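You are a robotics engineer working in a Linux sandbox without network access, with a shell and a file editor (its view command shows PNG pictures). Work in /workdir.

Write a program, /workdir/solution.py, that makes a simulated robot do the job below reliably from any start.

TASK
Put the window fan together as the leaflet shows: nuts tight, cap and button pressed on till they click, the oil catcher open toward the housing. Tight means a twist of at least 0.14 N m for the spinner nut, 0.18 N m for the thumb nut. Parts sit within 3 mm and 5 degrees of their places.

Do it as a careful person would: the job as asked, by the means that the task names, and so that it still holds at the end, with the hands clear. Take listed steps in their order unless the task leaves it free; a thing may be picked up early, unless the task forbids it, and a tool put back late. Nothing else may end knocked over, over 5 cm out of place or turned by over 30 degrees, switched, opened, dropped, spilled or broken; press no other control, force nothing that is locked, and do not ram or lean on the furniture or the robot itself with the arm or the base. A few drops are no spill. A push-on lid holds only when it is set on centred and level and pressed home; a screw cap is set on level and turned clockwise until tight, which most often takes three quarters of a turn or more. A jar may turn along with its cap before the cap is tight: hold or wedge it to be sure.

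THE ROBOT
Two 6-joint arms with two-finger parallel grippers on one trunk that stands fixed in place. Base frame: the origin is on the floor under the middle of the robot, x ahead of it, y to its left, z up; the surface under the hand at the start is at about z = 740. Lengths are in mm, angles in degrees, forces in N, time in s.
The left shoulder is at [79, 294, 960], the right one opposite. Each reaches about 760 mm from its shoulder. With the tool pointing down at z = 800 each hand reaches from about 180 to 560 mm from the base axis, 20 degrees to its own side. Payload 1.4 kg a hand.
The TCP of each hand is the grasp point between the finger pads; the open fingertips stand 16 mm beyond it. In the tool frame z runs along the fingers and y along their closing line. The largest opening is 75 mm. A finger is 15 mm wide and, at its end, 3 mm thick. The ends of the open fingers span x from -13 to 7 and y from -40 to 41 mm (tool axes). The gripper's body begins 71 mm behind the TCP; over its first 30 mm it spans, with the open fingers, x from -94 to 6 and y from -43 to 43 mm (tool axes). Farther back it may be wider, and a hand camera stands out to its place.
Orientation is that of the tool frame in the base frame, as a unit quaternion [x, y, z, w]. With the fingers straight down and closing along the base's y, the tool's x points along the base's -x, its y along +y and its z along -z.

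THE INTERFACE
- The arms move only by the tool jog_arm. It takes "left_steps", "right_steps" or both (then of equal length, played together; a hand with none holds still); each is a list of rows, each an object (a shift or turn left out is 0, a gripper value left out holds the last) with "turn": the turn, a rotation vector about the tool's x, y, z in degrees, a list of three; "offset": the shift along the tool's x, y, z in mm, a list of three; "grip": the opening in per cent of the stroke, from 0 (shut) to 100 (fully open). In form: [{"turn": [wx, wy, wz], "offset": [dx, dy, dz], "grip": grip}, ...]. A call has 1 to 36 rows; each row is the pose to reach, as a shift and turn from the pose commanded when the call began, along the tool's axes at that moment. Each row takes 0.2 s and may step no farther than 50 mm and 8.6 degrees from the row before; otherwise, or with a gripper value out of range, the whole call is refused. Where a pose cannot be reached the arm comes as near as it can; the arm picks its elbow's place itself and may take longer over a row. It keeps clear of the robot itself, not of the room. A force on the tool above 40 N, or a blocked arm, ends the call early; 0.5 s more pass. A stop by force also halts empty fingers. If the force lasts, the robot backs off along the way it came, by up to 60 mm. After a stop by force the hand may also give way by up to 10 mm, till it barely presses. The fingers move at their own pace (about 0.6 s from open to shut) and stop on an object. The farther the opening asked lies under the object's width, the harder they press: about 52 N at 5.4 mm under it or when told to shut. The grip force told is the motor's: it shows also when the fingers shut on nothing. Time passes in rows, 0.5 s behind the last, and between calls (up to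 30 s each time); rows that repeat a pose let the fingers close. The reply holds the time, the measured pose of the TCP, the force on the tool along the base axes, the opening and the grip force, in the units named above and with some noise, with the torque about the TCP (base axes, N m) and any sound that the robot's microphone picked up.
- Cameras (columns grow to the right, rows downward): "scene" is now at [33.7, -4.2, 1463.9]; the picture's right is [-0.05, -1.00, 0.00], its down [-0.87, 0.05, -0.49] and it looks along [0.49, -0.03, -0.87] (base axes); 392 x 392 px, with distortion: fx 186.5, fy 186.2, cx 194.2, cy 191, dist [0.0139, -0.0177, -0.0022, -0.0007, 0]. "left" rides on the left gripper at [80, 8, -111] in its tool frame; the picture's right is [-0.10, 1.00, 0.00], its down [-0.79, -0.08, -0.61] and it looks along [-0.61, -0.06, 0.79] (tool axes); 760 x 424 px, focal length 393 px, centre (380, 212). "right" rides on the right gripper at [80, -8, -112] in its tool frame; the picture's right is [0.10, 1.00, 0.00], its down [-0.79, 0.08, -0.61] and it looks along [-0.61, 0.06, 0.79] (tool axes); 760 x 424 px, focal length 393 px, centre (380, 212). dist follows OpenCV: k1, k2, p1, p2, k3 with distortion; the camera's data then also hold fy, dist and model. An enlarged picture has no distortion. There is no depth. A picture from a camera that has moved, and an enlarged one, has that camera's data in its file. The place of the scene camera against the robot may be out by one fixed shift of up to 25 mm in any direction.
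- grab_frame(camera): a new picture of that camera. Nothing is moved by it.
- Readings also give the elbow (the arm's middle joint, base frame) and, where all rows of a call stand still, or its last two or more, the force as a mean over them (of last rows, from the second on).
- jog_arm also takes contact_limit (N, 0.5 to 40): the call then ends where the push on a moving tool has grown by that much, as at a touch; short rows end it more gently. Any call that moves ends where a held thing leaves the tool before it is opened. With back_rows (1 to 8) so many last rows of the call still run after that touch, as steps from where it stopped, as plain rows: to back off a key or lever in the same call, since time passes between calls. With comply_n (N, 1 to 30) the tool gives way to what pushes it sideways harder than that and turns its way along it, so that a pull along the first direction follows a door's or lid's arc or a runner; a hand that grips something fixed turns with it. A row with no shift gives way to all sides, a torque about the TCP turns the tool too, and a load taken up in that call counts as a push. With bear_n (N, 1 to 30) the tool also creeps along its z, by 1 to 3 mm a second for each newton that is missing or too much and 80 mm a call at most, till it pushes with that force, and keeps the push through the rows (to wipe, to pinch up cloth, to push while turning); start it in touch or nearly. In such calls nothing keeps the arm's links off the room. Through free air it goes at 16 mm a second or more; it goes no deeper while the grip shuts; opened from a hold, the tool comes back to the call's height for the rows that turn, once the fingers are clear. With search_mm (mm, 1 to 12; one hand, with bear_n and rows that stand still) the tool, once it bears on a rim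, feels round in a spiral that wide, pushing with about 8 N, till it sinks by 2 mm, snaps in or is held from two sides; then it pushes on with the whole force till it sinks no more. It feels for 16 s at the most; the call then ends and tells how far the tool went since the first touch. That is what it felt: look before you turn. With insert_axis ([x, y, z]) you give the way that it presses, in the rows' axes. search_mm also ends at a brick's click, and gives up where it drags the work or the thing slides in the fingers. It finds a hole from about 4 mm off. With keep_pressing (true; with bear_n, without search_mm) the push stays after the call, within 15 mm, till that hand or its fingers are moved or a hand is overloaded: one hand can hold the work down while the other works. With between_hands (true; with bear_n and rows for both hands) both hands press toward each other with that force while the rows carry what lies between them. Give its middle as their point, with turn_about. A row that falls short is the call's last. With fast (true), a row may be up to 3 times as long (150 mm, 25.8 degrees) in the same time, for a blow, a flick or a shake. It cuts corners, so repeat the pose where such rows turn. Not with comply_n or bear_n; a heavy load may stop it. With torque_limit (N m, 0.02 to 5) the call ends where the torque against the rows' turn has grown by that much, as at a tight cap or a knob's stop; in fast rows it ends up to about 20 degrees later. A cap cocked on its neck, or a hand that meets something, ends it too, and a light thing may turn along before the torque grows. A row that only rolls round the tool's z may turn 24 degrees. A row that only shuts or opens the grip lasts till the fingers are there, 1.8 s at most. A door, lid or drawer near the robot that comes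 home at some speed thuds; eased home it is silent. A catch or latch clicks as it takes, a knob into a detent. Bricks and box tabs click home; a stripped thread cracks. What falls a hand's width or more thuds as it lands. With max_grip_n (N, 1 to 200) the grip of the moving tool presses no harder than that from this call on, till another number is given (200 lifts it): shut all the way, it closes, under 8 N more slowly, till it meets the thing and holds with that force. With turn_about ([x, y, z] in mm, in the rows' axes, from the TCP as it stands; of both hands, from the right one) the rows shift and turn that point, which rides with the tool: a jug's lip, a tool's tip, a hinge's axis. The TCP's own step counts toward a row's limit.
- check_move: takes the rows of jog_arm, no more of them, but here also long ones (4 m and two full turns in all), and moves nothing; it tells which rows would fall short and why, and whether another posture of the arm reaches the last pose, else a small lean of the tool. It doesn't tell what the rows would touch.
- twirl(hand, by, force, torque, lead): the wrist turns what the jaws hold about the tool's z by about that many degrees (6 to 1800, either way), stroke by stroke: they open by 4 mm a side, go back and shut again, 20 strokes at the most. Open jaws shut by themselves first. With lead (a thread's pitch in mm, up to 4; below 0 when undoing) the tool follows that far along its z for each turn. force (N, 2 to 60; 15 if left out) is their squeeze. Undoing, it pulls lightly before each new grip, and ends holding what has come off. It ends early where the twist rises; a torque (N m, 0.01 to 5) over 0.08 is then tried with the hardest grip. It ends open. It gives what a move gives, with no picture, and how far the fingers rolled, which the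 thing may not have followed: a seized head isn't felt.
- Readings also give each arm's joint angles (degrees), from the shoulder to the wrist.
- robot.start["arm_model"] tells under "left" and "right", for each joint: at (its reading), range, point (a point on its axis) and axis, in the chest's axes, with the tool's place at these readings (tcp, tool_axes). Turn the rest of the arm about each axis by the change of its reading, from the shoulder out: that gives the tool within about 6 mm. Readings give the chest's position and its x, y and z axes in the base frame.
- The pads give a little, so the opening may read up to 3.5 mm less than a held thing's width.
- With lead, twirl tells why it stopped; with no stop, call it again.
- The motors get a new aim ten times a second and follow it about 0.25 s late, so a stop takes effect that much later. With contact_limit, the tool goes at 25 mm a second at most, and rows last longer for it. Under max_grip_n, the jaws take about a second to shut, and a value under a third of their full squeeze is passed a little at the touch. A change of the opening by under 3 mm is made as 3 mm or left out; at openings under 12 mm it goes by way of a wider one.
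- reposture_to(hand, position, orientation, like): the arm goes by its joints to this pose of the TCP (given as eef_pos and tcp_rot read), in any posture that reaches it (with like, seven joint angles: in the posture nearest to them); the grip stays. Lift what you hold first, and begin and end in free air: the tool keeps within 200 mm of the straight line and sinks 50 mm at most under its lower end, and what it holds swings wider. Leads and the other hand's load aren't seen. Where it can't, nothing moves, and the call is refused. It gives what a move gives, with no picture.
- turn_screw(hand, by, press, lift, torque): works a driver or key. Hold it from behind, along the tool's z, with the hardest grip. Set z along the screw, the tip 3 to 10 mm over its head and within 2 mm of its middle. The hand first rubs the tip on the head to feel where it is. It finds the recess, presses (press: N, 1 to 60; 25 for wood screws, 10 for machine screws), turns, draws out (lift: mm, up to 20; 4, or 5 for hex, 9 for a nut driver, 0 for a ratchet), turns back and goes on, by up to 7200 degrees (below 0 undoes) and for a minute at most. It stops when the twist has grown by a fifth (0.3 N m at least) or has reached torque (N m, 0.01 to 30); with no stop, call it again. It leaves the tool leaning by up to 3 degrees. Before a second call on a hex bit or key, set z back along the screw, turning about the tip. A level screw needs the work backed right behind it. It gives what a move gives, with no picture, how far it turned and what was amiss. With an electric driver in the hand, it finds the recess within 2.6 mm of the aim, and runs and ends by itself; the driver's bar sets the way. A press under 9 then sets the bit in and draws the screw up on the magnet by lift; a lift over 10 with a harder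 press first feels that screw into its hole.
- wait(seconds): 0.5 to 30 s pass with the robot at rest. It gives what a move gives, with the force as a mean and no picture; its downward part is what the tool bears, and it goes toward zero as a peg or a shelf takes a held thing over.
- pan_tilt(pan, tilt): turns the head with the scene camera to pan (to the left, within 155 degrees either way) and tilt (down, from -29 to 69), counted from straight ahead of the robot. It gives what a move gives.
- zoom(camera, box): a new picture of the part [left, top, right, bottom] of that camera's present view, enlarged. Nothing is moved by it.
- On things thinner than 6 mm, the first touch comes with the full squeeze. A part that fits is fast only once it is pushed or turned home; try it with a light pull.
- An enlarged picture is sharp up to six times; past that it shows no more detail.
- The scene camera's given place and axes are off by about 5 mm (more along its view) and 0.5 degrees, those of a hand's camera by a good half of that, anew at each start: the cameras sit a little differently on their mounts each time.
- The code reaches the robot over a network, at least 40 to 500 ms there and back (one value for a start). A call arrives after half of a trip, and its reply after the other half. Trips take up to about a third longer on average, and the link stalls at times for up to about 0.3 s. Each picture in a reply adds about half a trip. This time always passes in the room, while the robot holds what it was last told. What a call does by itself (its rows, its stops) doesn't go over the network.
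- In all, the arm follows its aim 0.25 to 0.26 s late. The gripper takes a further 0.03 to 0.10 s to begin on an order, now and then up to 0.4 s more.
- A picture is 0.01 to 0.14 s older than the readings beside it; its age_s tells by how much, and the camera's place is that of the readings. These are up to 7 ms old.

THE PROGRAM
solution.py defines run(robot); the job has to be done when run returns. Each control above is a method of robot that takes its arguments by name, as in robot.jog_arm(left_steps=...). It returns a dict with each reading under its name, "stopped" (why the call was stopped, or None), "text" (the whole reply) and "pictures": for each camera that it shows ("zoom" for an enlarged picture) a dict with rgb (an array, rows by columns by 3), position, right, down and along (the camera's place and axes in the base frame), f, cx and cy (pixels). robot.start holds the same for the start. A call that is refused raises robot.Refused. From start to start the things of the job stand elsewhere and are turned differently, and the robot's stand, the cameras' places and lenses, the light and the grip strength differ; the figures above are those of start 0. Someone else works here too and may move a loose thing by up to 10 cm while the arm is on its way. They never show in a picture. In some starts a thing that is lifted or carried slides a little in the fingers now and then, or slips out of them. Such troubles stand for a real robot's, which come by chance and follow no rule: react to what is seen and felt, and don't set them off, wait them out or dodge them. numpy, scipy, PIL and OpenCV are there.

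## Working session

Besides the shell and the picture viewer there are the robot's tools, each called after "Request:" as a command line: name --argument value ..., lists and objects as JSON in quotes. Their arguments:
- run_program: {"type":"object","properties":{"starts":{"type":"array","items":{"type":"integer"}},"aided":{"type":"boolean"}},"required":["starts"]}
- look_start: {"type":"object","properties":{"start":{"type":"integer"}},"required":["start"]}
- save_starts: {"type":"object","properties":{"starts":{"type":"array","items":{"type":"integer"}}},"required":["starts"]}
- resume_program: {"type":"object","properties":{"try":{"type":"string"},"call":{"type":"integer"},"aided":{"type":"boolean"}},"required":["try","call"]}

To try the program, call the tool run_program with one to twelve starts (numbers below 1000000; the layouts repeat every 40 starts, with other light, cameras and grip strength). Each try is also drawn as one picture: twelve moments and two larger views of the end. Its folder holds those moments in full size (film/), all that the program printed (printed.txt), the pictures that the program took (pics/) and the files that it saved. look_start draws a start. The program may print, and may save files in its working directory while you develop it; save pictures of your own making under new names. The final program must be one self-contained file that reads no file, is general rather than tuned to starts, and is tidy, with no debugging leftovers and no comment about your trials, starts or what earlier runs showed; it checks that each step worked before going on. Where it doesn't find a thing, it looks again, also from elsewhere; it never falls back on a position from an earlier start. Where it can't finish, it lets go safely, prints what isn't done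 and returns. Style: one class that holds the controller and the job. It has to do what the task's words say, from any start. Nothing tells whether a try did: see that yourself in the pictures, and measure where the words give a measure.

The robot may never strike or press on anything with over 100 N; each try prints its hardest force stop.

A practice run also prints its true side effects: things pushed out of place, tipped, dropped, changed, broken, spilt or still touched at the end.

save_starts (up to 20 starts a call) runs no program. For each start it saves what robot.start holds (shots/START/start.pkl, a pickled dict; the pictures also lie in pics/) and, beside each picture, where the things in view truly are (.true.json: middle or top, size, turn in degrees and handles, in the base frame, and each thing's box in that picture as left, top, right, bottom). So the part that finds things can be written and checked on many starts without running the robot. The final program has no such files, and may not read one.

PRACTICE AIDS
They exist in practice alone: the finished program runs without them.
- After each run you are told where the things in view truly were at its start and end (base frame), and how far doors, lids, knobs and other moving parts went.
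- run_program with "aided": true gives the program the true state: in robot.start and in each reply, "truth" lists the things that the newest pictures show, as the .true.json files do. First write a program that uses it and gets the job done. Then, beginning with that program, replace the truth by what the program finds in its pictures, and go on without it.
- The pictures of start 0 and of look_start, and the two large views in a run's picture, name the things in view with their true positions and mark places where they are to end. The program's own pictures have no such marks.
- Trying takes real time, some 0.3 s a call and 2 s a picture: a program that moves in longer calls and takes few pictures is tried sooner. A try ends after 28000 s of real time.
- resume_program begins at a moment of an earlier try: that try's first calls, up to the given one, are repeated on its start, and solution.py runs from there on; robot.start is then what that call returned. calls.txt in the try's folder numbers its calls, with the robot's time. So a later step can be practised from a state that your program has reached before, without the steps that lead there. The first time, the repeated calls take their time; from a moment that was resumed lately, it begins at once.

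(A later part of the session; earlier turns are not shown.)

```bash
cd /workdir && cat src/e_arm.py src/f_look.py
```

```text
# ---------------------------------------------------------------- the controller and the job

PARKED = np.array([60.0, -12.0, 92.0, 82.0, 0.0, 0.0])
ON_TABLE = (30, 30, 0.01, 0.01, 0.01, 5)
NO_LOAD = np.zeros(6)
WIGGLE = np.r_[0.4, 0.8, np.ones(14), 0.6, 0.3, 0]
SIGHTING_NOISE = np.array([0.6, 0.6, 0.5, 0.1, 0.1, 0.12])


class FanAssembly:
    """Finds the parts, calibrates the arms on the housing and puts the fan together."""

    def __init__(self, robot):
        self.robot = robot
        self.arms = [Record(hand=hand, errors=USUAL_ERRORS.copy(), sightings=[], links=np.zeros(6), lead=np.zeros(6),
                            bias=np.zeros(6), strain=np.zeros(6), held=None, grasp=None) for hand in SIDE]
        self.heard = ""
        self.read(robot.start)
        for arm in self.arms:
            arm.aim, arm.planned, arm.first = arm.reading, arm.links, arm.links
        self.housing, self.parts, self.boards = fan_housing(), fan_parts(), []
        trunk = add_solid(new_shape(), corners((-200, -410, 700), (148, 410, 875)))
        self.fixtures = [Record(pose=np.eye(4), shape=add_solid(trunk, corners((-200, -60, 875), (60, 60, 1500))))]
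        self.scene = self.overview = self.chart = None

    # ------------------------------------------------------------ talking to the robot

    def call(self, control, **arguments):
        reply = getattr(self.robot, control)(**arguments)
        self.read(reply)
        return reply

    def read(self, reply):
        self.heard += reply["text"].lower()
        for arm in self.arms:
            if arm.hand + "_eef_pos" in reply:
                arm.reading = pose(reply[arm.hand + "_eef_pos"], Rotation.from_quat(reply[arm.hand + "_tcp_rot"]).as_matrix())
                arm.joints = arm_joints(arm.hand, arm.reading)[0]
                arm.links = np.clip(arm.links, arm.joints - BACKLASH, arm.joints + BACKLASH)
                arm.opening = reply[arm.hand + "_grip_width"]
                arm.tool = self.tool_at(arm, arm.links)
                if arm.held:
                    arm.held.pose = arm.tool @ arm.grasp

    # ------------------------------------------------------------ moving

    @staticmethod
    def tool_at(arm, links):
        return true_tool(arm.hand, links + sag(arm.hand, links), arm.errors)

    @staticmethod
    def reach(arm, tools):
        """The joint angles for true tool poses, sag aside, and how many degrees they keep from their limits."""
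        joints, spare = arm_joints(arm.hand, inverse(base_error(arm.hand, arm.errors)) @ tools)
        joints = joints - arm.errors[:6]
        return joints, np.minimum(spare + 3, np.minimum(joints - JOINT_LOW, JOINT_HIGH - joints).min(-1))

    def links_for(self, arm, tool):
        joints = self.reach(arm, tool)[0]
        return np.clip(joints - sag(arm.hand, joints), JOINT_LOW + (1, 1, 5, 1, 1, 1), JOINT_HIGH - 1)

    def drive(self, arm, commands, opening=None, **options):
        """Commands one set of joint angles after another; tells whether all were played."""
        poses = [arm.aim]
        for joints in commands:
            last, T = poses[-1], arm_frames(arm.hand, np.clip(joints, JOINT_LOW + (0, 0, 3, 0, 0, 0), JOINT_HIGH))[-1]
            step = to_six(inverse(last) @ T)
            count = 1 + int(max(np.linalg.norm(step[:3]) / 45, np.linalg.norm(step[3:]) / 6.5))
            poses += [between(last, T, (k + 1) / count) for k in range(count)]
        for first in range(1, len(poses), 20):
            steps = [to_six(inverse(arm.aim) @ T) for T in poses[first:first + 20]]
            rows = [{"offset": step[:3].tolist(), "turn": step[3:].tolist()} for step in steps]
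            if opening is not None:
                rows[0]["grip"] = float(np.clip(100 * opening / STROKE, 0, 100))
            reply = self.call("jog_arm", **{arm.hand + "_steps": rows}, **options)
            arm.aim = arm.aim @ from_six(steps[-1])
            if reply["stopped"]:
                D("STOPPED", reply["stopped"])  #D
                arm.aim, arm.planned, arm.strain = arm.reading, arm.links, np.zeros(6)
                return False
        return True

    def follow(self, arm, path, load=NO_LOAD, opening=None):
        """Leads the links along a path, ahead of their friction, and ends up putting a load on what the tool touches."""
        frames = arm_frames(arm.hand, path[-1] + arm.errors[:6])
        strain = SERVO_GIVE * (jacobian(frames, carry(frames[-1], PAD_POINT)) @ load)
        commands = []
        for links, part in zip(path, np.linspace(0, 1, len(path) + 1)[1:]):
            arm.lead = np.clip(arm.lead + 5 * (links - arm.planned), -FRICTION_LAG - BACKLASH, FRICTION_LAG + BACKLASH)
            arm.planned = links
            commands.append(links + arm.lead + arm.bias + arm.strain + part * (strain - arm.strain))
        moved = np.ptp([arm.links, *path], axis=0) > 0.8
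        arm.links, arm.strain = np.where(moved, path[-1] - 30 * arm.lead, arm.links), strain
        return self.drive(arm, commands + commands[-1:], opening)

    def move(self, arm, goal, load=NO_LOAD, pace=8.0, opening=None):
        """Takes the tool along a straight line, by `pace` mm a row."""
        start = self.tool_at(arm, arm.planned)
        step = to_six(inverse(start) @ goal)
        count = 2 + int(max(np.linalg.norm(step[:3]) / pace, np.linalg.norm(step[3:]) / 5.5))
        return self.follow(arm, [self.links_for(arm, between(start, goal, (k + 1) / count)) for k in range(count)], load, opening)

    def grip(self, arm, opening, **options):
        return self.drive(arm, [arm.planned + arm.lead + arm.bias + arm.strain] * 6, opening, **options)

    def obstacles(self, *without):
        things = [self.housing, *self.boards, *self.parts, *self.fixtures]
        return [thing for thing in things if thing.pose is not None and not any(thing is other for other in without)]

    @staticmethod
    def balls(arm):
        if not arm.held:
            return gripper_balls(arm.opening)
        points = carry(arm.grasp, arm.held.body[::1 + len(arm.held.body) // 160 | 1])
        return np.r_[gripper_balls(arm.opening), np.c_[points, np.ones(len(points))]]

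    def travel(self, arm, goal, opening=None):
        """Takes the tool to a far pose, rising at either end as much as the things on the way ask for."""
        start, things, balls = self.tool_at(arm, arm.planned), self.obstacles(arm.held), self.balls(arm)
        needed = min(14.0, clearance(np.array([start, goal]), balls, things).min() - 3)
        ends, best = (arm.planned, self.links_for(arm, goal)), None
        for lifts in sorted(itertools.product((0, 30, 70, 120, 180), repeat=2), key=sum):
            a, b = (self.links_for(arm, shift(z=lift) @ T) for lift, T in zip(lifts, (start, goal)))
            path = np.concatenate([np.linspace(p, q, 2 + int(np.abs((q - p) / (2.5, 2.5, 3, 4, 4, 5)).max()))[1:]
                                   for p, q in ((ends[0], a), (a, b), (b, ends[1]))])
            bend = sag(arm.hand, (a + b) / 2)
            gap = clearance(np.array([true_tool(arm.hand, links + bend, arm.errors) for links in path]), balls, things).min()
            if best is None or gap > best[0] + 1:
                best = gap, path
            if gap >= needed:
                break
        if gap < needed: D("TIGHT travel", best[0], needed)  #D
        done = self.follow(arm, best[1], opening=opening)
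        if done:
            arm.bias = arm.bias + 0.3 * (arm.planned - arm.links) * (np.abs(ends[1] - ends[0]) > 3)
        return done

    def park(self, *arms):
        for arm in arms or self.arms:
            parked = PARKED * (SIDE[arm.hand], 1, 1, 1, 1, 1)
            if np.abs(arm.planned - parked).max() > 3:
                self.travel(arm, self.tool_at(arm, parked))

    def make_way(self, arm):
        self.park(*(other for other in self.arms if other is not arm))

    # ------------------------------------------------------------ looking

    def zoom(self, name, whole, point, radius):
        """An enlarged picture of what lies within `radius` of a point; `whole` tells how that camera sees."""
        half = whole.size / whole.size[1] * np.clip(radius * pixels_per_mm(whole, point), whole.size[1] / 12, whole.size[1] / 2)
        if half[1] > 0.45 * whole.size[1]:
            return self.call("grab_frame", camera=name)["pictures"][name]
        middle = np.clip(project(whole, point), half, whole.size - half)
        return self.call("zoom", camera=name, box=np.r_[middle - half, middle + half].tolist())["pictures"]["zoom"]

    def scene_view(self, point, radius):
        view, whole = new_view(self.zoom("scene", self.overview, point, radius), self.scene), self.overview
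        pixels = grid(*(range(5, size - 5, 6) for size in view.size))[None]
        gain = (sample(cv2.blur(view.rgb, (5, 5)), pixels) + 1) / (sample(whole.rgb, (pixels - view.centre) * whole.f / view.f + whole.centre) + 1)
        view.table = whole.table * np.median(gain[0], 0)
        return view

    def hand_view(self, arm, point=UP, radius=1e4):
        camera = Record(pose=arm.tool @ true_mount(arm.hand, arm.errors))
        return new_view(self.zoom(arm.hand, new_view(self.robot.start["pictures"][arm.hand], camera), point, radius), camera)

    def screens(self, *without):
        """All that may hide an edge."""
        grippers = [Record(shape=gripper_shape(round(arm.held.width if arm.held else arm.opening)), pose=arm.tool) for arm in self.arms]
        return grippers + self.obstacles(*without, *self.fixtures, *self.boards)

    def levels(self, part, point, radius):
        """The heights of the surfaces within `radius` of a point."""
        heights = np.arange(TABLE + 130, TABLE - 1, -1.0)
        probes = circle(radius, 0, 8) + point * (1, 1, 0)
        under = [*self.boards, self.housing, *(other for other in self.parts if other.placed)]
        gaps = clearance(shifts((probes[:, None] + heights[:, None] * UP).reshape(-1, 3)), np.zeros((1, 4)),
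                         [thing for thing in under if thing is not part])
        return set(heights[(gaps.reshape(len(probes), -1) < 0.5).argmax(1)])

    def rests(self, part, point):
        """The poses in which a part may lie where the scene camera sees a point, each with how far it may lean."""
        eye = self.scene.pose[:3, 3]
        flat = {level for level in self.levels(part, point, part.radius + 30) | self.levels(part, point, 3)
                if level in self.levels(part, at_height(eye, point, level + part.middle[2]), 5)} or {TABLE}
        flat |= {BOARD_TOP + 8} if part.name == "red washer" else set()
        uneven = self.levels(part, point, part.radius + 6)
        for lying, lean in rest_turns(part):
            leaning = 0.01 < abs(lying[2, 2]) < 0.999
            for level in sorted(uneven)[:-1][:1] if leaning else flat:
                middle = at_height(eye, point, level - carry(lying, part.body - part.middle)[:, 2].min())
                yield pose(middle) @ lying @ pose(-part.middle), lean

    def locate(self, view, part, rests, reach, tries):
        """Tries some poses of a part, shifted by up to `reach`, on a view; gives the best guess."""
        screens, moves, guesses = self.screens(part), flat_moves(reach, reach / 6), []
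        for T, lean in rests:
            move, score = best_move(view, Record(shape=part.shape, pose=T), moves, reach / 8, screens)
            spread = (reach, reach, 0.01 if part is self.housing else 1.5, lean, lean, 10)
            guesses.append((score, guess(part.shape, move @ T, spread, pose(carry(move @ T, part.middle)))))
        upright = max(guesses, key=lambda g: g[0] + (g[1].pose[2, 2] > 0.999))
        guesses = [g[1] for g in sorted(guesses, key=lambda g: -g[0] - (g is upright))[:tries]]
        for option in guesses:
            fit([view], [option], np.array([5, 3, 2, 1.2, 0.8]) * (1.5 if part.band else 1), screens)
        guesses.sort(key=lambda g: -g.support * (1.0 if g.pose[2, 2] > 0.99 else 0.9))
        if view.size[0] > 400: D("  options", *[f"{angle(g.pose[:3, 2], UP):.0f}/{heading(g.pose[:3, 2]):.0f}:{g.support:.0f},{g.match:.2f}" for g in guesses])  #D
        return guesses[0]

    def survey(self, wanted):
        """Seeks things all over the table with the scene camera. What isn't found is left without a pose."""
        self.park()
        self.overview = new_view(self.call("grab_frame", camera="scene")["pictures"]["scene"], self.scene)
        bare = project(self.overview, grid(range(220, 330, 10), range(-450, 450, 10), (TABLE,)))
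        self.overview.table = np.median(sample(self.overview.rgb, bare[None])[0], 0)
        tiles = [self.scene_view(np.r_[xy, BOARD_TOP], 0.272 * carry(inverse(self.scene.pose), np.r_[xy, BOARD_TOP])[2]) for xy in TILES]
        self.chart = table_chart(tiles)
        for part in wanted:
            part.pose = None
        if not self.boards:
            self.find(self.housing, tiles)
            if self.housing.pose is None:
                raise RuntimeError("the housing isn't to be seen")
            self.calibrate_scene()
            self.chart = table_chart(tiles)
        for part in sorted(wanted, key=lambda p: -p.radius):
            self.find(part, tiles)

    def find(self, part, tiles):
        taken, best = covered(self.chart, self.obstacles(*self.boards, self.fixtures[0])), 0.12
        for spot in likely_spots(self.chart, part, taken, 2 if part.band else 4):
            view = max(tiles, key=lambda tile: margin(tile, project(tile, spot)))
            found = self.locate(view, part, self.rests(part, spot), 15 if part.band else part.radius / 2, 4)
            face = carry(found.pose, part.middle + part.face)
            cells = chart_cells(self.chart, face).clip(0, np.subtract(CHART_SIZE, 1))
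            colour = (likeness(hues(view, project(view, face)[None])[0], part.colour) * (1 - 0.7 * taken[tuple(cells.T)])).mean()
            D("  spot", part.name, spot[:2], "match", found.match, "colour", colour, level=2)  #D
            if colour * found.match ** 2 > best:
                best, part.pose = colour * found.match ** 2, found.pose
        D("found", part.name, best, WHERE(part))  #D

    def inspect(self, arm, part):
        """Looks closely at a lying part with a hand's camera; tells whether it is about where it was."""
        middle = carry(part.pose, part.middle)
        view = self.hand_view(arm, middle, 45 if part.name == "fan wheel" else 1.5 * part.radius + 14)
        rests = [(part.pose, 3.0)] if part.band else self.rests(part, middle)
        found = self.locate(view, part, rests, 12 if part.name == "fan wheel" else 8, 8)
        SHOW(view, [found], "inspect")  #D
        if found.match > 0.55:
            part.pose = like(part, found.pose, part.pose)
        D("inspect", part.name, found.match, WHERE(part))  #D
        return found.match > 0.55

    def held_guess(self, arm):
        return guess(arm.held.shape, arm.held.pose, (4, 0.7, 4, 2, 10, 2), arm.tool @ pose(PAD_POINT))

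    def measure_grasp(self, arm):
        """Sees how a part sits in the fingers; tells whether it is still there."""
        part = arm.held
        view, screens = self.hand_view(arm, carry(part.pose, part.middle), 1.3 * part.radius + 10), self.screens(part)[:2]
        options = [self.held_guess(arm) for _ in range(3)]
        for option, tilt in zip(options, (0, -12, 12)):
            option.first = option.pose = option.frame @ turn(y=tilt) @ inverse(option.frame) @ option.pose
            fit([view], [option], (6, 4, 2.5, 1.5, 1, 0.6), screens)
        found = max(options, key=lambda g: g.support)
        SHOW(view, [found], "held")  #D
        D("held", part.name, found.match, to_six(inverse(found.frame) @ found.pose @ inverse(part.pose) @ found.frame), arm.opening)  #D
        if found.match > 0.5:
            part.pose, arm.grasp = found.pose, inverse(arm.tool) @ found.pose
        return found.match > 0.5

    def sight_seat(self, arm):
        """Sees the held part and the housing together; gives the pose of the part's seat as this arm knows it."""
        part = arm.held
        mouth = carry(self.housing.pose @ part.seat, part.middle * (part.turns == 4)) + UP * part.engage
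        views = [self.hand_view(arm)]
        if not part.band:
            views.append(self.hand_view(arm, (mouth + carry(part.pose, part.middle)) / 2, part.radius + 24))
        housing, held = guess(self.housing.shape, self.housing.pose, (3, 3, 0.7, 0.2, 0.2, 1), pose(mouth)), self.held_guess(arm)
        fit(views, [housing, held], (5, 3, 2, 1.2, 0.7), self.screens(self.housing, part))
        for k, view in enumerate(views): SHOW(view, [housing, held], f"seat{k}")  #D
        D("seat", part.name, "housing", housing.match, housing.seen, housing.step, "held", held.match, held.step)  #D
        if held.match > 0.45:
            part.pose, arm.grasp = held.pose, inverse(arm.tool) @ held.pose
        return (housing.pose if housing.match > 0.5 else self.housing.pose) @ part.seat

    def seek_flat(self, thing, radius, reach):
        """Finds something that lies flat on the table within `reach` of where it is thought to be; gives view and guess."""
        view, screens = self.scene_view(carry(thing.pose, thing.middle), radius + reach), self.screens(thing)
        options = [Record(shape=thing.shape, pose=thing.pose @ turn(z=a)) for a in np.arange(-reach, reach + 1, 5) * 0.3]
        (move, _), option = max(((best_move(view, o, flat_moves(reach, 3), 2.5, screens), o) for o in options), key=lambda m: m[0][1])
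        found = guess(thing.shape, move @ option.pose, ON_TABLE)
        fit([view], [found], (7, 5, 3, 2), screens)
        SHOW(view, [found], "flat")  #D
        return view, found

    def board_spots(self):
        """About where the board on either side of the housing lies."""
        wood = likeness(self.chart.hues, BOARD_COLOUR)
        size = tuple(int(2 * half / CHART_STEP) for half in BOARD_HALF[::-1])
        score = 2 * cv2.blur(wood, size) - 1.2 * cv2.blur(wood, (size[0] + 20, size[1] + 20))
        for side in (1, -1):
            beside = np.abs(self.chart.points[..., 1] - self.housing.pose[1, 3] - 300 * side) < 130
            yield shift(*self.chart.points[beside][score[beside].argmax()][:2], TABLE)

    # ------------------------------------------------------------ calibrating

    def calibrate_scene(self):
        """Corrects the scene camera's height and lean by the housing and the boards, which lie flat on the table."""
        view, housing = self.seek_flat(self.housing, 160, 10)
        fit([view], [housing], (6, 4, 2), cameras=[self.scene])
        options = [guess(housing.shape, housing.pose @ turn(z=a), ON_TABLE) for a in range(0, 360, 90)]
        for option in options:
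            fit([view], [option], (3, 2))
        housing = max(options, key=lambda g: g.support)
        self.housing.pose = housing.pose
        shape = add_box(new_shape(6.0), (*-BOARD_HALF, 0), (*BOARD_HALF, BOARD_TOP - TABLE), 1.0)
        views, boards = zip(*(self.seek_flat(Record(shape=shape, pose=T, middle=UP), 175, 45) for T in self.board_spots()))
        fit([view, *views], [housing, *boards], (6, 4, 3, 2), cameras=[self.scene])
        self.housing.pose, self.boards = housing.pose, [Record(shape=shape, pose=board.pose, middle=UP) for board in boards]
        leaflet = add_solid(new_shape(), corners((BOARD_HALF[0] + 10, -225, 0), (BOARD_HALF[0] + 150, 225, 330)))
        self.fixtures.append(Record(shape=leaflet, pose=between(boards[0].pose, boards[1].pose, 0.5)))
        D("scene", np.array([b.match for b in boards]), self.scene.step, housing.match, WHERE(self.housing, True))  #D

    def watch_housing(self, reach=10):
        """Finds the housing anew near where it was."""
        found = self.seek_flat(self.housing, 150, reach)[1]
        if found.match > 0.6:
            self.set_housing(found.pose)
        D("watch", found.match, WHERE(self.housing))  #D
        return found.match > 0.6

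    def set_housing(self, T):
        self.housing.pose = T
        for part in self.parts:
            if part.placed:
                part.pose = T @ part.seat

    def calibrate_mount(self, arm):
        """Finds how the hand's camera sits by the outline of the open fingers."""
        view = self.hand_view(arm)
        view.camera = guess(None, view.camera.pose, ERROR_SPREAD[12:], view.camera.pose)
        fingers = guess(gripper_shape(STROKE, solid=False), arm.tool, [0.001] * 6)
        fit([view], [fingers], (9, 6, 4, 2, 1, 1), cameras=[view.camera])
        if fingers.match > 0.6:
            arm.errors[12:] = view.camera.step
        arm.mount = arm.errors[12:].copy(), np.array([0.6, 0.6, 0.6, 0.25, 0.25, 0.25] if fingers.match > 0.6 else ERROR_SPREAD[12:])
        D("mount", arm.hand, view.camera.step, fingers.match)  #D

    def viewpoints(self, arm, count):
        """Tool poses from which the hand's camera sees the housing, in postures as unlike as may be."""
        target, mount = carry(self.housing.pose, UP * HOUSING_TOP), true_mount(arm.hand, arm.errors)
        bearing, tools = heading(target - arm_base(arm.hand)), []
        for yaw, tilt, lean, distance in grid(range(-90, 91, 30), (-20, 0, 20, 35), (-20, 0, 20), (240, 310)):
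            T = tool_down(bearing + yaw, tilt) @ turn(x=lean)
            tools.append(pose(target - carry(T @ mount, distance * unit((0, -0.2, 1)))) @ T)
        tools = np.array(tools)
        joints, spare = self.reach(arm, tools)
        free = (spare > 8) & (clearance(tools, gripper_balls(STROKE), self.obstacles(), 40) > 38)
        tools, joints = tools[free], joints[free] / (1, 1, 1.5, 1, 0.7, 2)
        used = [sighting.bent / (1, 1, 1.5, 1, 0.7, 2) for sighting in arm.sightings]
        for _ in range(count):
            apart = np.linalg.norm(joints[:, None] - (used or [joints.mean(0)]), axis=2).min(1)
            choice = apart.argmax() if used else apart.argmin()
            used.append(joints[choice])
            yield tools[choice]

    def calibrate_arm(self, arm, count):
        """Looks at the housing from several postures and fits the arm's errors to where its camera truly was."""
        self.make_way(arm)
        for tool in self.viewpoints(arm, count):
            self.travel(arm, tool, STROKE)
            view, screens = self.hand_view(arm), self.screens(self.housing)[:2]
            housing, eye = guess(self.housing.shape, self.housing.pose, [1] * 6), view.camera.pose
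            span = np.linspace(-1, 1, 25) * (12 if len(arm.sightings) < 3 else 4)
            moves = np.array([eye @ turn(*angles) @ inverse(eye) for angles in grid(span, span, span[6:19:3])])
            housing = guess(housing.shape, best_move(view, housing, moves, span[-1] / 4, screens)[0] @ housing.pose, (15, 15, 15, 4, 4, 4))
            fit([view], [housing], (12, 9, 6, 4, 2, 1.5), screens)
            SHOW(view, [housing], "cal")  #D
            D("  sight", arm.hand, arm.links, "match", housing.match, housing.seen, to_six(inverse(self.housing.pose) @ housing.pose), level=2)  #D
            if housing.match > 0.65:
                frame = pose(housing.pose[:3, 3])
                arm.sightings.append(Record(bent=arm.links + sag(arm.hand, arm.links), seen=inverse(eye) @ frame,
                                            truly=self.housing.pose @ inverse(housing.pose) @ frame,
                                            weights=np.linalg.inv(np.linalg.cholesky(np.linalg.inv(housing.information) + np.diag(SIGHTING_NOISE ** 2)))))
                self.fit_errors(arm)

    def fit_errors(self, arm):
        def misses(errors):
            mount, (fitted, spread) = true_mount(arm.hand, errors), arm.mount
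            at_start = true_tool(arm.hand, arm.first, errors)[:3, 3] - arm_frames(arm.hand, arm.first)[-1][:3, 3]
            pads = inverse(mount)[:3, 3] - inverse(true_mount(arm.hand, np.r_[errors[:12], fitted]))[:3, 3]
            rows = [s.weights @ to_six(inverse(s.truly) @ true_tool(arm.hand, s.bent, errors) @ mount @ s.seen) for s in arm.sightings]
            rows = [row / (1 + row @ row / 40) ** 0.25 for row in rows]
            return np.concatenate([(errors - USUAL_ERRORS) / ERROR_SPREAD, at_start / 10, 2 * pads / spread[:3],
                                   (errors[15:] - fitted[3:]) / spread[3:], *rows])

        result = least_squares(misses, arm.errors, x_scale=ERROR_SPREAD, method="lm", max_nfev=120)
        arm.errors = result.x
        arm.tool = self.tool_at(arm, arm.links)
        D("  errors", arm.errors, "chi", np.sqrt((result.fun[27:] ** 2).mean()), level=2)  #D
```

```bash
cd /workdir && cat src/g_plan.py src/h_work.py dev/dbg.py dev/t2.py tools/build.sh
```

```text
    # ------------------------------------------------------------ choosing grasps

    def awkwardness(self, arm, tools, opening, things, rise):
        """A cost for each tool pose, reached from `rise` above: it grows with lean, and near joint limits and things."""
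        shape, tools = tools.shape[:-2], tools.reshape(-1, 4, 4)
        cost = np.full(len(tools), np.inf)
        keep = np.flatnonzero((tools[:, 2, 2] < -0.45) & (np.abs(tools[:, 2, 1]) < 0.55))
        low = tools[keep]
        high = shifts(rise * way_off(low)) @ low
        spare = np.minimum(self.reach(arm, low)[1], self.reach(arm, high)[1])
        keep, low, high, spare = (a[spare > 6] for a in (keep, low, high, spare))
        gap = clearance(low, gripper_balls(opening), things, 5.0)
        keep, low, high, spare, gap = (a[gap > 0.8] for a in (keep, low, high, spare, gap))
        gap = np.minimum(gap, clearance(high, gripper_balls(opening), self.fixtures, 5.0)).clip(0.01)
        lean = np.degrees(np.arccos(-low[:, 2, 2].clip(-1, 1)))
        cost[keep] = (lean / 30) ** 2 + lean / 60 + 8 * np.abs(low[:, 2, 1]) + 12 / spare + 3 / gap
        return cost.reshape(shape)

    def station(self, part, T, seated=False):
        """For a pose of a part: what each way of holding it costs there, by arm, and the tool pose that does so."""
        tools, things = T @ grasps_of(part), [*self.obstacles(part), Record(shape=part.shape, pose=T)]
        opening, rise = (part.width + 8, part.engage + 22) if seated else (part.width + 12, 35)
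        cost = np.array([self.awkwardness(arm, tools, opening, things, rise) for arm in self.arms])
        cost += 0.12 * (part.grips[:, 2] - part.grips[:, 2].min())[:, None, None, None]
        if seated and isinstance(part.fastening, float):
            cost = np.mean([np.roll(cost, k, 3) for k in range(7)], 0)
        best = cost.argmin(3)[:, :, :, None]
        return Record(cost=np.take_along_axis(cost, best, 3) * (2 if seated and part.fastening else 1), seated=seated,
                      tools=np.take_along_axis(tools[None], best[..., None, None], 3))

    def free_spots(self, part):
        """Where a part may be put down: one place near it and one that both arms reach."""
        spots, size = [], np.linalg.norm(part.body[:, :2], axis=1).max()
        bare = cv2.blur(np.maximum(*(likeness(self.chart.hues, colour) for colour in (TABLE_COLOUR, BOARD_COLOUR))), (41, 41))
        points = grid(range(230, 520, 30), range(-480, 481, 30), (BOARD_TOP + 6,))
        rim = np.r_[circle(size, 0), circle(size / 2, 0, 12), circle(0, 0, 1)]
        room = clearance(shifts(points + 100 * UP), np.c_[rim, np.zeros(len(rim))],
                         [Record(shape=t.shape, pose=shift(z=100) @ t.pose) for t in self.obstacles(part, *self.boards)], 70)
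        for point, free in zip(points[room > 20], room[room > 20]):
            inside = max((BOARD_HALF - np.abs(carry(inverse(board.pose), point)[:2])).min() for board in self.boards)
            if inside > 45 or inside < -part.radius - 25 and bare[tuple(chart_cells(self.chart, point))] > 0.3:
                spots.append((np.r_[point[:2], BOARD_TOP if inside > 0 else TABLE], 70 - min(free, 1.5 * abs(inside))))
        def stretch(spot):
            return [max(0, abs(np.linalg.norm((spot - arm_base(hand))[:2]) - 330) - 50) for hand in SIDE]
        for trouble in (lambda spot: min(stretch(spot)) + 0.2 * np.linalg.norm(spot - part.pose[:3, 3]), lambda spot: max(stretch(spot))):
            if spots:
                yield min(spots, key=lambda s: trouble(s[0]) + 2 * s[1])[0]

    def plan(self, part):
        """The next carry of a part: to its seat or, to take it anew, to a free spot. Gives the arm and both tool poses."""
        start, goal = self.station(part, part.pose), self.station(part, self.housing.pose @ part.seat, True)
        best, stations = ((start.cost + goal.cost).min(), goal), []
        upright = [turn(z=a) for a in range(0, 360 // part.turns, 45)]
        for lyings, good in ((upright, 11), ([] if part.band else [turn(z=a) @ turn(y=90) for a in range(0, 360, 45)], 40)):
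            if best[0] < good:
                break
            for spot, lying in itertools.product(self.free_spots(part), lyings):
                middle = spot - UP * carry(lying, part.body - part.middle)[:, 2].min()
                stations.append(self.station(part, pose(middle) @ lying @ pose(-part.middle)))
            drops = [self.leaning(station) for station in stations] if not part.band else stations
            rest = np.array([(station.cost + goal.cost).min() for station in stations])
            rest = [min(own, *((station.cost + drop.cost).min() + other for drop, other in zip(drops, rest)))
                    for station, own in zip(stations, rest)]
            best = min([best, *(((start.cost + drop.cost).min() + own, drop) for drop, own in zip(drops, rest))], key=lambda b: b[0])
        D("plan", part.name, best[0], "direct", (start.cost + goal.cost).min(), "pick", start.cost.min(), "place", goal.cost.min(), best[1].seated)  #D
        if not np.isfinite(best[0]):
            return None
        way = np.unravel_index((start.cost + best[1].cost).argmin(), start.cost.shape)
        D("  way", self.arms[way[0]].hand, part.grips[way[1]], way[2] * 5 - 180, self.reach(self.arms[way[0]], start.tools[way])[0], self.reach(self.arms[way[0]], best[1].tools[way])[0])  #D
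        return Record(arm=self.arms[way[0]], grasp=inverse(part.pose) @ start.tools[way], end=best[1].tools[way], seated=best[1].seated)

    @staticmethod
    def leaning(station):
        """The same station for a small part that may be let go leaning a little, and settles by itself."""
        costs = np.array([np.roll(station.cost, k, 2) + abs(k) for k in range(-2, 3)])
        tools, best = np.array([np.roll(station.tools, k, 2) for k in range(-2, 3)]), costs.argmin(0)[None]
        return Record(cost=costs.min(0), tools=np.take_along_axis(tools, best[..., None, None], 0)[0], seated=False)

    # ------------------------------------------------------------ handling

    def trim(self, arm, goal, gain=0.7):
        """Shifts the arm's aim against what keeps the tool off the upright line through `goal`; gives its height there."""
        height = (carry(arm.tool, PAD_POINT) - carry(goal, PAD_POINT))[2]
        arm.bias = (arm.bias + gain * (self.links_for(arm, shift(z=height) @ goal) - arm.links)).clip(-3, 3)
        return height

    def settle(self, arm, goal, points=PAD_POINT, within=0.7):
        """Takes the tool to a pose, and some points that ride on it to within `within` mm of their places sideways."""
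        for _ in range(5):
            self.move(arm, goal, pace=5)
            miss = np.linalg.norm((carry(arm.tool, points) - carry(goal, points))[..., :2], axis=-1).max()
            if miss < within:
                break
            self.trim(arm, goal)
        D("  settle", _, miss)  #D

    def shove(self, arm, way, length, force, bearing=0.0):
        """Moves the tool against a drag, which it takes to be `force` at first, while it bears down with `bearing`."""
        start, done = arm.tool, 0.0
        for _ in range(int(length / 8) + 8):
            ahead = min(done + 20, length)
            if not self.move(arm, pose(way * ahead) @ start, np.r_[force * way - bearing * UP, 0, 0, 0], 5):
                break
            done = way @ (carry(arm.tool, PAD_POINT) - carry(start, PAD_POINT))
            force = np.clip(force + 0.15 * (ahead - done), 0, 22)
            D("  shove", done, force, arm.links - arm.planned)  #D
            if done > length - 3:
                break
        self.move(arm, pose(way * done) @ start)
        return done

    def draw_housing(self, goal):
        """Draws the housing to a place by the near wall of its bore, with the shut fingers as a hook."""
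        middle = carry(self.housing.pose, UP * (HOUSING_TOP - 20))
        way = np.r_[goal - middle[:2], 0]
        length, way = np.linalg.norm(way), unit(way)
        hooks = np.array([pose(middle + way * out) @ tool_down(heading(-way) + yaw, tilt)
                          for out, yaw, tilt in grid((35, 45, 55), range(-40, 41, 10), range(0, 50, 5))])
        costs = np.array([self.awkwardness(arm, hooks, 14, self.obstacles(), 50)
                          + 0.3 * self.awkwardness(arm, pose(way * (length + 15)) @ hooks, 14, self.fixtures, 50) for arm in self.arms])
        if not np.isfinite(costs.min()):
            raise RuntimeError("the housing is out of reach")
        arm, hook = (options[k] for options, k in zip((self.arms, hooks), np.unravel_index(costs.argmin(), costs.shape)))
        slack = np.argmax(clearance(shifts(np.outer(range(50), way)) @ hook, gripper_balls(14), [self.housing]) < 0)
        D("hook", arm.hand, costs.min(), self.reach(arm, hook)[0], slack)  #D
        self.make_way(arm)
        self.travel(arm, shift(z=45) @ hook, 14)
        self.move(arm, hook)
        self.move(arm, pose(way * (slack + 2)) @ hook, pace=4)
        done = self.shove(arm, way, length, 6.0)
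        self.set_housing(pose(way * done) @ self.housing.pose)
        self.move(arm, pose(way * done) @ hook)
        self.move(arm, pose(way * done + 60 * UP) @ hook)
        self.park()
        self.watch_housing(40)

    def pick(self, part):
        """Takes a part up; gives the plan for carrying it, or None if it didn't come."""
        for _ in range(5):
            plan = self.plan(part)
            if not plan:
                return None
            arm, before = plan.arm, part.pose
            self.make_way(arm)
            tool = before @ plan.grasp
            self.travel(arm, pose(35 * way_off(tool)) @ tool, part.width + 14)
            if not self.inspect(arm, part):
                part.pose = None
                return None
            change = to_six(inverse(tool) @ part.pose @ plan.grasp)
            if np.linalg.norm(change[:3]) < 15 and np.linalg.norm(change[3:]) < 8:
                break
        tool = part.pose @ plan.grasp
        self.settle(arm, pose(14 * way_off(tool)) @ tool, within=1.5)
        self.settle(arm, tool, within=1.5)
        self.grip(arm, 0)
        D("gripped", part.name, arm.opening, to_six(inverse(tool) @ arm.tool))  #D
        arm.held, arm.grasp = part, inverse(tool) @ pose(tool[:3, 3] - arm.tool[:3, 3]) @ part.pose
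        arm.grasp[1, 3] = inverse(plan.grasp)[1, 3]
        if self.holds(arm):
            self.move(arm, shift(z=25) @ tool, pace=5)
        if self.holds(arm) and self.measure_grasp(arm):
            return plan
        self.move(arm, tool, pace=5)
        self.let_go(arm)
        part.pose = None
        return None

    @staticmethod
    def holds(arm):
        return max(arm.held.width - 5, 0.6) < arm.opening < arm.held.width + 3

    def let_go(self, arm, rise=35):
        """Opens the fingers a little and draws them off upward."""
        part, tool = arm.held, arm.tool
        self.move(arm, tool)
        arm.held = None
        self.grip(arm, part.width + 9)
        self.move(arm, pose(rise * way_off(tool)) @ tool, pace=6)

    def put_down(self, arm, tool):
        self.travel(arm, shift(z=20) @ tool)
        self.move(arm, shift(z=-3) @ tool, pace=4)
        self.let_go(arm)

    def wiggle(self, arm, tool, radius, twist=0.0):
        """Circles round a pose, turning to and fro."""
        middle = carry(tool, PAD_POINT)
        path = [about(middle, turn(z=twist * size * np.sin(1.5 * a))) for size, a in zip(WIGGLE, np.arange(len(WIGGLE)) * 0.8)]
        path = [shift(radius * size * np.cos(0.8 * k), radius * size * np.sin(0.8 * k)) @ T @ tool for k, (size, T) in enumerate(zip(WIGGLE, path))]
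        self.follow(arm, [self.links_for(arm, T) for T in path])

    def lower(self, arm, goal, mouth, floor):
        """Lowers a held part from over `mouth` to `floor` (heights over `goal`), feeling round where it catches."""
        height, wiggles = self.trim(arm, goal, 0), iter((2, 4, 6, 8))
        aim = height
        while height > floor:
            aim = max(aim - (4 if height > mouth - 5 else 14), min(height - 9, floor - 3) if height < floor + 8 else floor - 2)
            self.move(arm, shift(z=aim) @ goal, pace=3)
            before, height = height, self.trim(arm, goal, 0.5 if height > mouth - 3 else 0.2)
            D("  lower", aim, height, to_six(inverse(goal @ arm.grasp) @ arm.held.pose))  #D
            if height > max(floor, aim + 7, before - 1):
                radius = next(wiggles, None)
                if radius is None or not self.holds(arm):
                    return False
                aim = height - 7
                self.wiggle(arm, shift(z=aim) @ goal, radius, radius / 2 * (arm.held.turns < 5))
                height = self.trim(arm, goal, 0)
                D("  wiggle", radius, height)  #D
        return True

    def set_on(self, arm, tool):
        """Sets the held part on its seat; gives the tool's pose for the part fully home, or None."""
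        part = arm.held
        mouth = np.c_[STUDS, (37, 37)] if part.turns == 2 else corners((-25, -25, 0), (25, 25, 26)) if part.turns == 4 else np.zeros((1, 3))
        seat = self.housing.pose @ part.seat
        goal = like(part, seat, tool @ arm.grasp) @ inverse(arm.grasp)
        self.travel(arm, shift(z=part.engage + 20) @ goal)
        for _ in range(3):
            for height in (20, 5):
                self.move(arm, shift(z=part.engage + height) @ goal, pace=5)
                if not self.holds(arm):
                    return None
                self.trim(arm, goal)
                goal = like(part, self.sight_seat(arm), goal @ arm.grasp) @ inverse(arm.grasp)
            self.settle(arm, shift(z=part.engage + 3) @ goal, carry(arm.grasp, mouth))
            if self.lower(arm, goal, part.engage, part.engage - 2.5 if part.fastening else 1.5):
                return goal
        return None

    def press(self, arm, goal):
        """Presses the held part down, ever harder, till it clicks."""
        self.heard = ""
        for force in (6, 12, 18, 23, 27, 31):
            height = self.trim(arm, goal, 0.3)
            self.follow(arm, [self.links_for(arm, shift(z=height - 2) @ goal)] * 4, np.r_[-force * UP, 0, 0, 0])
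            D("  press", force, to_six(inverse(goal @ arm.grasp) @ arm.held.pose))  #D
            if "click" in self.heard:
                break
        self.follow(arm, [self.links_for(arm, shift(z=self.trim(arm, goal, 0)) @ goal)] * 4)
        return "click" in self.heard



# ---- dev only
import pickle as _pk, os as _os, time as _time, traceback as _tb
np.set_printoptions(precision=2,suppress=True,linewidth=250)
G=Record(n=0,t=0,truth={},off=np.eye(4),f=None,log=None,level=2,show=True,dir='.',replay=False)
def D(*a,level=1):
    if G.f is None: G.f=open(G.dir+'/dbg.txt','w')
    print(f'{G.n}',*[f'{x:.2f}' if isinstance(x,(float,np.floating)) else ' '.join(str(x).split()).replace('[ ','[') if isinstance(x,np.ndarray) else x for x in a],file=G.f); G.f.flush()
def SHOW(view,things,tag):
    if not G.show: return
    im=np.ascontiguousarray(view.rgb[...,::-1].astype(np.uint8))
    for t,c in zip(things,((0,0,255),(0,200,0),(255,0,255),(255,100,0))*9):
        for u in traced(view,t)[1]: cv2.circle(im,(int(u[0]*16),int(u[1]*16)),12,c,-1,cv2.LINE_AA,4)
    cv2.imwrite(f'{G.dir}/o{G.n:04d}_{tag}.jpg',im)
def WHERE(part,gauge=False):
    if part.pose is None: return 'NONE'
    H=part.name=='housing'; T=part.pose@pose((0,-21,59.5) if H else part.middle); ts=G.truth.get('window fan housing' if H else part.name)
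    s=f'{T[:3,3].round(1)} tilt {angle(T[:3,2],UP):.0f} dir {heading(T[:3,2]):.0f} yaw {heading(T[:3,0]):.1f}'
    if ts:
        t=min(ts,key=lambda t:np.linalg.norm(t['centre']-T[:3,3]))
        if gauge: G.off=pose((*t['centre'][:2],0))@turn(z=wrap(t['yaw']-heading(T[:3,0]))*.5)@pose((*-T[:2,3],0))
        s+=f" | err {(carry(G.off,T[:3,3])-t['centre']).round(1)} tilt {t['tilt']} yaw {t['yaw']}"
    return ' '.join(s.split())
def _note(r):
    G.t=r.get('t',G.t); by={}
    for t in r.get('truth') or (): by.setdefault(t['name'],[]).append(t)
    for k,v in by.items():
        if k=='thumb nut' and len(v)==1: v=v+sorted(G.truth.get(k,[]),key=lambda t:-np.linalg.norm(np.subtract(t['centre'],v[0]['centre'])))[:1]
        G.truth[k]=v
def _pack(r):
    r=dict(r); r['pictures']={k:{**v,'rgb':cv2.imencode('.png',np.asarray(v['rgb']),[cv2.IMWRITE_PNG_COMPRESSION,1])[1].tobytes()} for k,v in r.get('pictures',{}).items()}; return r
class Rec:
    def __init__(s,robot):
        s.robot=robot; s.start=robot.start; s.Refused=robot.Refused; G.log=open('log.pkl','wb'); _pk.dump(('start',{},_pack(robot.start)),G.log); _note(robot.start)
    def __getattr__(s,name):
        def f(**kw):
            G.n+=1
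            try: r=getattr(s.robot,name)(**kw)
            except s.Refused as e: _pk.dump((name,kw,str(e)),G.log); D('REFUSED',name,e); raise
            _pk.dump((name,kw,_pack(r)),G.log); G.log.flush(); _note(r)
            if name not in('zoom','grab_frame','check_move'):
                x=[l for l in r['text'].split('\n') if l.split(':')[0] not in s.start and 'allow a turn' not in l and 'mean force' not in l]
                if x: D('TEXT',x)
            return r
        return f
def begin(robot):
    s=FanAssembly(robot if G.replay else Rec(robot)); G.s=s
    s.call("pan_tilt",pan=0,tilt=60)
    p=s.call("grab_frame",camera="scene")["pictures"]["scene"]
    s.scene=guess(None,given_pose(p),(.01,.01,15,.6,.6,.01))
    s.survey(s.parts)
    for arm in s.arms:
        s.calibrate_mount(arm); s.calibrate_arm(arm,5)
    return s
def screw(s,arm,goal,limit):
    part=arm.held; c=carry(goal@arm.grasp,(0,0,0)); total=0
    ang=np.arange(-240,241,10); T=np.array([about(c,turn(z=a))@goal for a in ang]); ok=np.isfinite(s.awkwardness(arm,T,part.width+8,s.obstacles(part),part.engage))
    lo=hi=24
    while lo>0 and ok[lo-1]: lo-=1
    while hi<48 and ok[hi+1]: hi+=1
    lo,hi=ang[lo],ang[hi]; D('range',lo,hi); a=0
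    at=lambda a,h:shift(z=h)@about(c,turn(z=a))@goal
    for k in range(12):
        while a>lo:
            h=s.trim(arm,at(a,0),0); a=max(lo,a-15); s.move(arm,at(a,h-4)); total+=15
            dq=s.links_for(arm,at(a-1,h))-s.links_for(arm,at(a,h)); tq=((arm.planned-arm.links)/SERVO_GIVE)@dq
            D('  turn',total,'h',s.trim(arm,at(a,0),0),'T',tq,arm.planned-arm.links,arm.opening)
            if tq>limit: s.let_go(arm); return
        arm.held=None; s.move(arm,at(a,h)); s.grip(arm,part.width+9); s.follow(arm,[s.links_for(arm,at(b,h)) for b in np.arange(a,hi+1,5)]); a=hi; s.grip(arm,0); arm.held=part
    s.let_go(arm)
def run(robot):
  try:
    s=begin(robot)
    s.draw_housing(np.array([355,s.fixtures[1].pose[1,3]]))
    for arm in s.arms: s.calibrate_arm(arm,3)
    for part in s.parts:
        for k in range(3):
            if part.pose is None: s.survey([part])
            plan=s.pick(part)
            if not plan: continue
            arm=plan.arm
            if not plan.seated: s.put_down(arm,plan.end); continue
            goal=s.set_on(arm,plan.end)
            if goal is None: D('FAILED',part.name); s.let_go(arm)
            elif part.fastening=='click': s.press(arm,goal); s.let_go(arm)
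            elif part.fastening: screw(s,arm,goal,.35)
            else: s.let_go(arm,part.engage+15)
            part.placed=True; s.set_housing(s.housing.pose)
            v=s.hand_view(arm); SHOW(v,[part],'done'); s.call("grab_frame",camera="scene"); D('DONE',part.name,WHERE(part),'t',G.t)
            break
    s.park(); s.watch_housing()
  except Exception: D(_tb.format_exc())
#!/bin/bash
# build.sh final | build.sh dev/xx.py
cd /workdir
if [ "$1" = final ]; then cat src/*.py | grep -v '#D$' > solution.py; else cat src/*.py dev/dbg.py ${1:-dev/main.py} > solution.py; fi
python -m py_compile solution.py && wc -l solution.py
```

```bash
cd /workdir && tools/build.sh dev/t2.py
```

```text
1468 solution.py
```

Request:
run_program --starts '[5]' --aided true

```text
start 5: the program ran to its end; ended at 1251 s after 686 calls; force stops 2, the hardest at 40 N; side effects: none; picture: runs/010_start5/film.png
truly, at the start (base frame, mm): window fan housing middle [568.0, -130.0, 799.0], turned -91.0 degrees; brass spacer middle [277.0, 51.0, 746.0], turned 39.0 degrees; grease ring middle [694.0, 208.0, 776.0], turned 165.0 degrees; fan wheel middle [444.0, 89.0, 765.0], turned 0.0 degrees; red washer middle [674.0, 35.0, 760.0], turned -90.0 degrees; fan guard middle [619.0, -410.0, 780.0], turned -90.0 degrees; oil catcher middle [414.0, 265.0, 775.0], turned 45.0 degrees; spinner nut middle [481.0, -280.0, 759.0], turned -103.0 degrees; thumb nut middle [353.0, -441.0, 748.0], turned 89.0 degrees; thumb nut middle [514.0, -554.0, 758.0], turned -75.0 degrees; guard cap middle [447.0, -393.0, 756.0], turned -60.0 degrees; speed button middle [359.0, -324.0, 750.0], turned -90.0 degrees; fan guard board middle [564.0, -430.0, 745.0], turned -90.0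 degrees; fan wheel board middle [564.0, 140.0, 751.0], turned -90.0 degrees
truly, at the end (base frame, mm): window fan housing middle [389.0, -137.0, 799.0], turned -94.0 degrees; brass spacer middle [277.0, 51.0, 746.0], turned 39.0 degrees; grease ring middle [411.0, -139.0, 796.0], turned 152.0 degrees; fan wheel middle [444.0, 89.0, 765.0], turned 0.0 degrees; red washer middle [410.0, -138.0, 768.0], turned -125.0 degrees; fan guard middle [411.0, -139.0, 837.0], turned -94.0 degrees; oil catcher middle [225.0, -76.0, 753.0], turned -100.0 degrees; spinner nut middle [493.0, -279.0, 753.0], turned -82.0 degrees; thumb nut middle [322.0, -216.0, 859.0], turned -89.0 degrees; thumb nut middle [465.0, -10.0, 752.0], turned -31.0 degrees; guard cap middle [411.0, -139.0, 867.0], turned 80.0 degrees; speed button middle [279.0, -165.0, 786.0], turned 23.0 degrees
```

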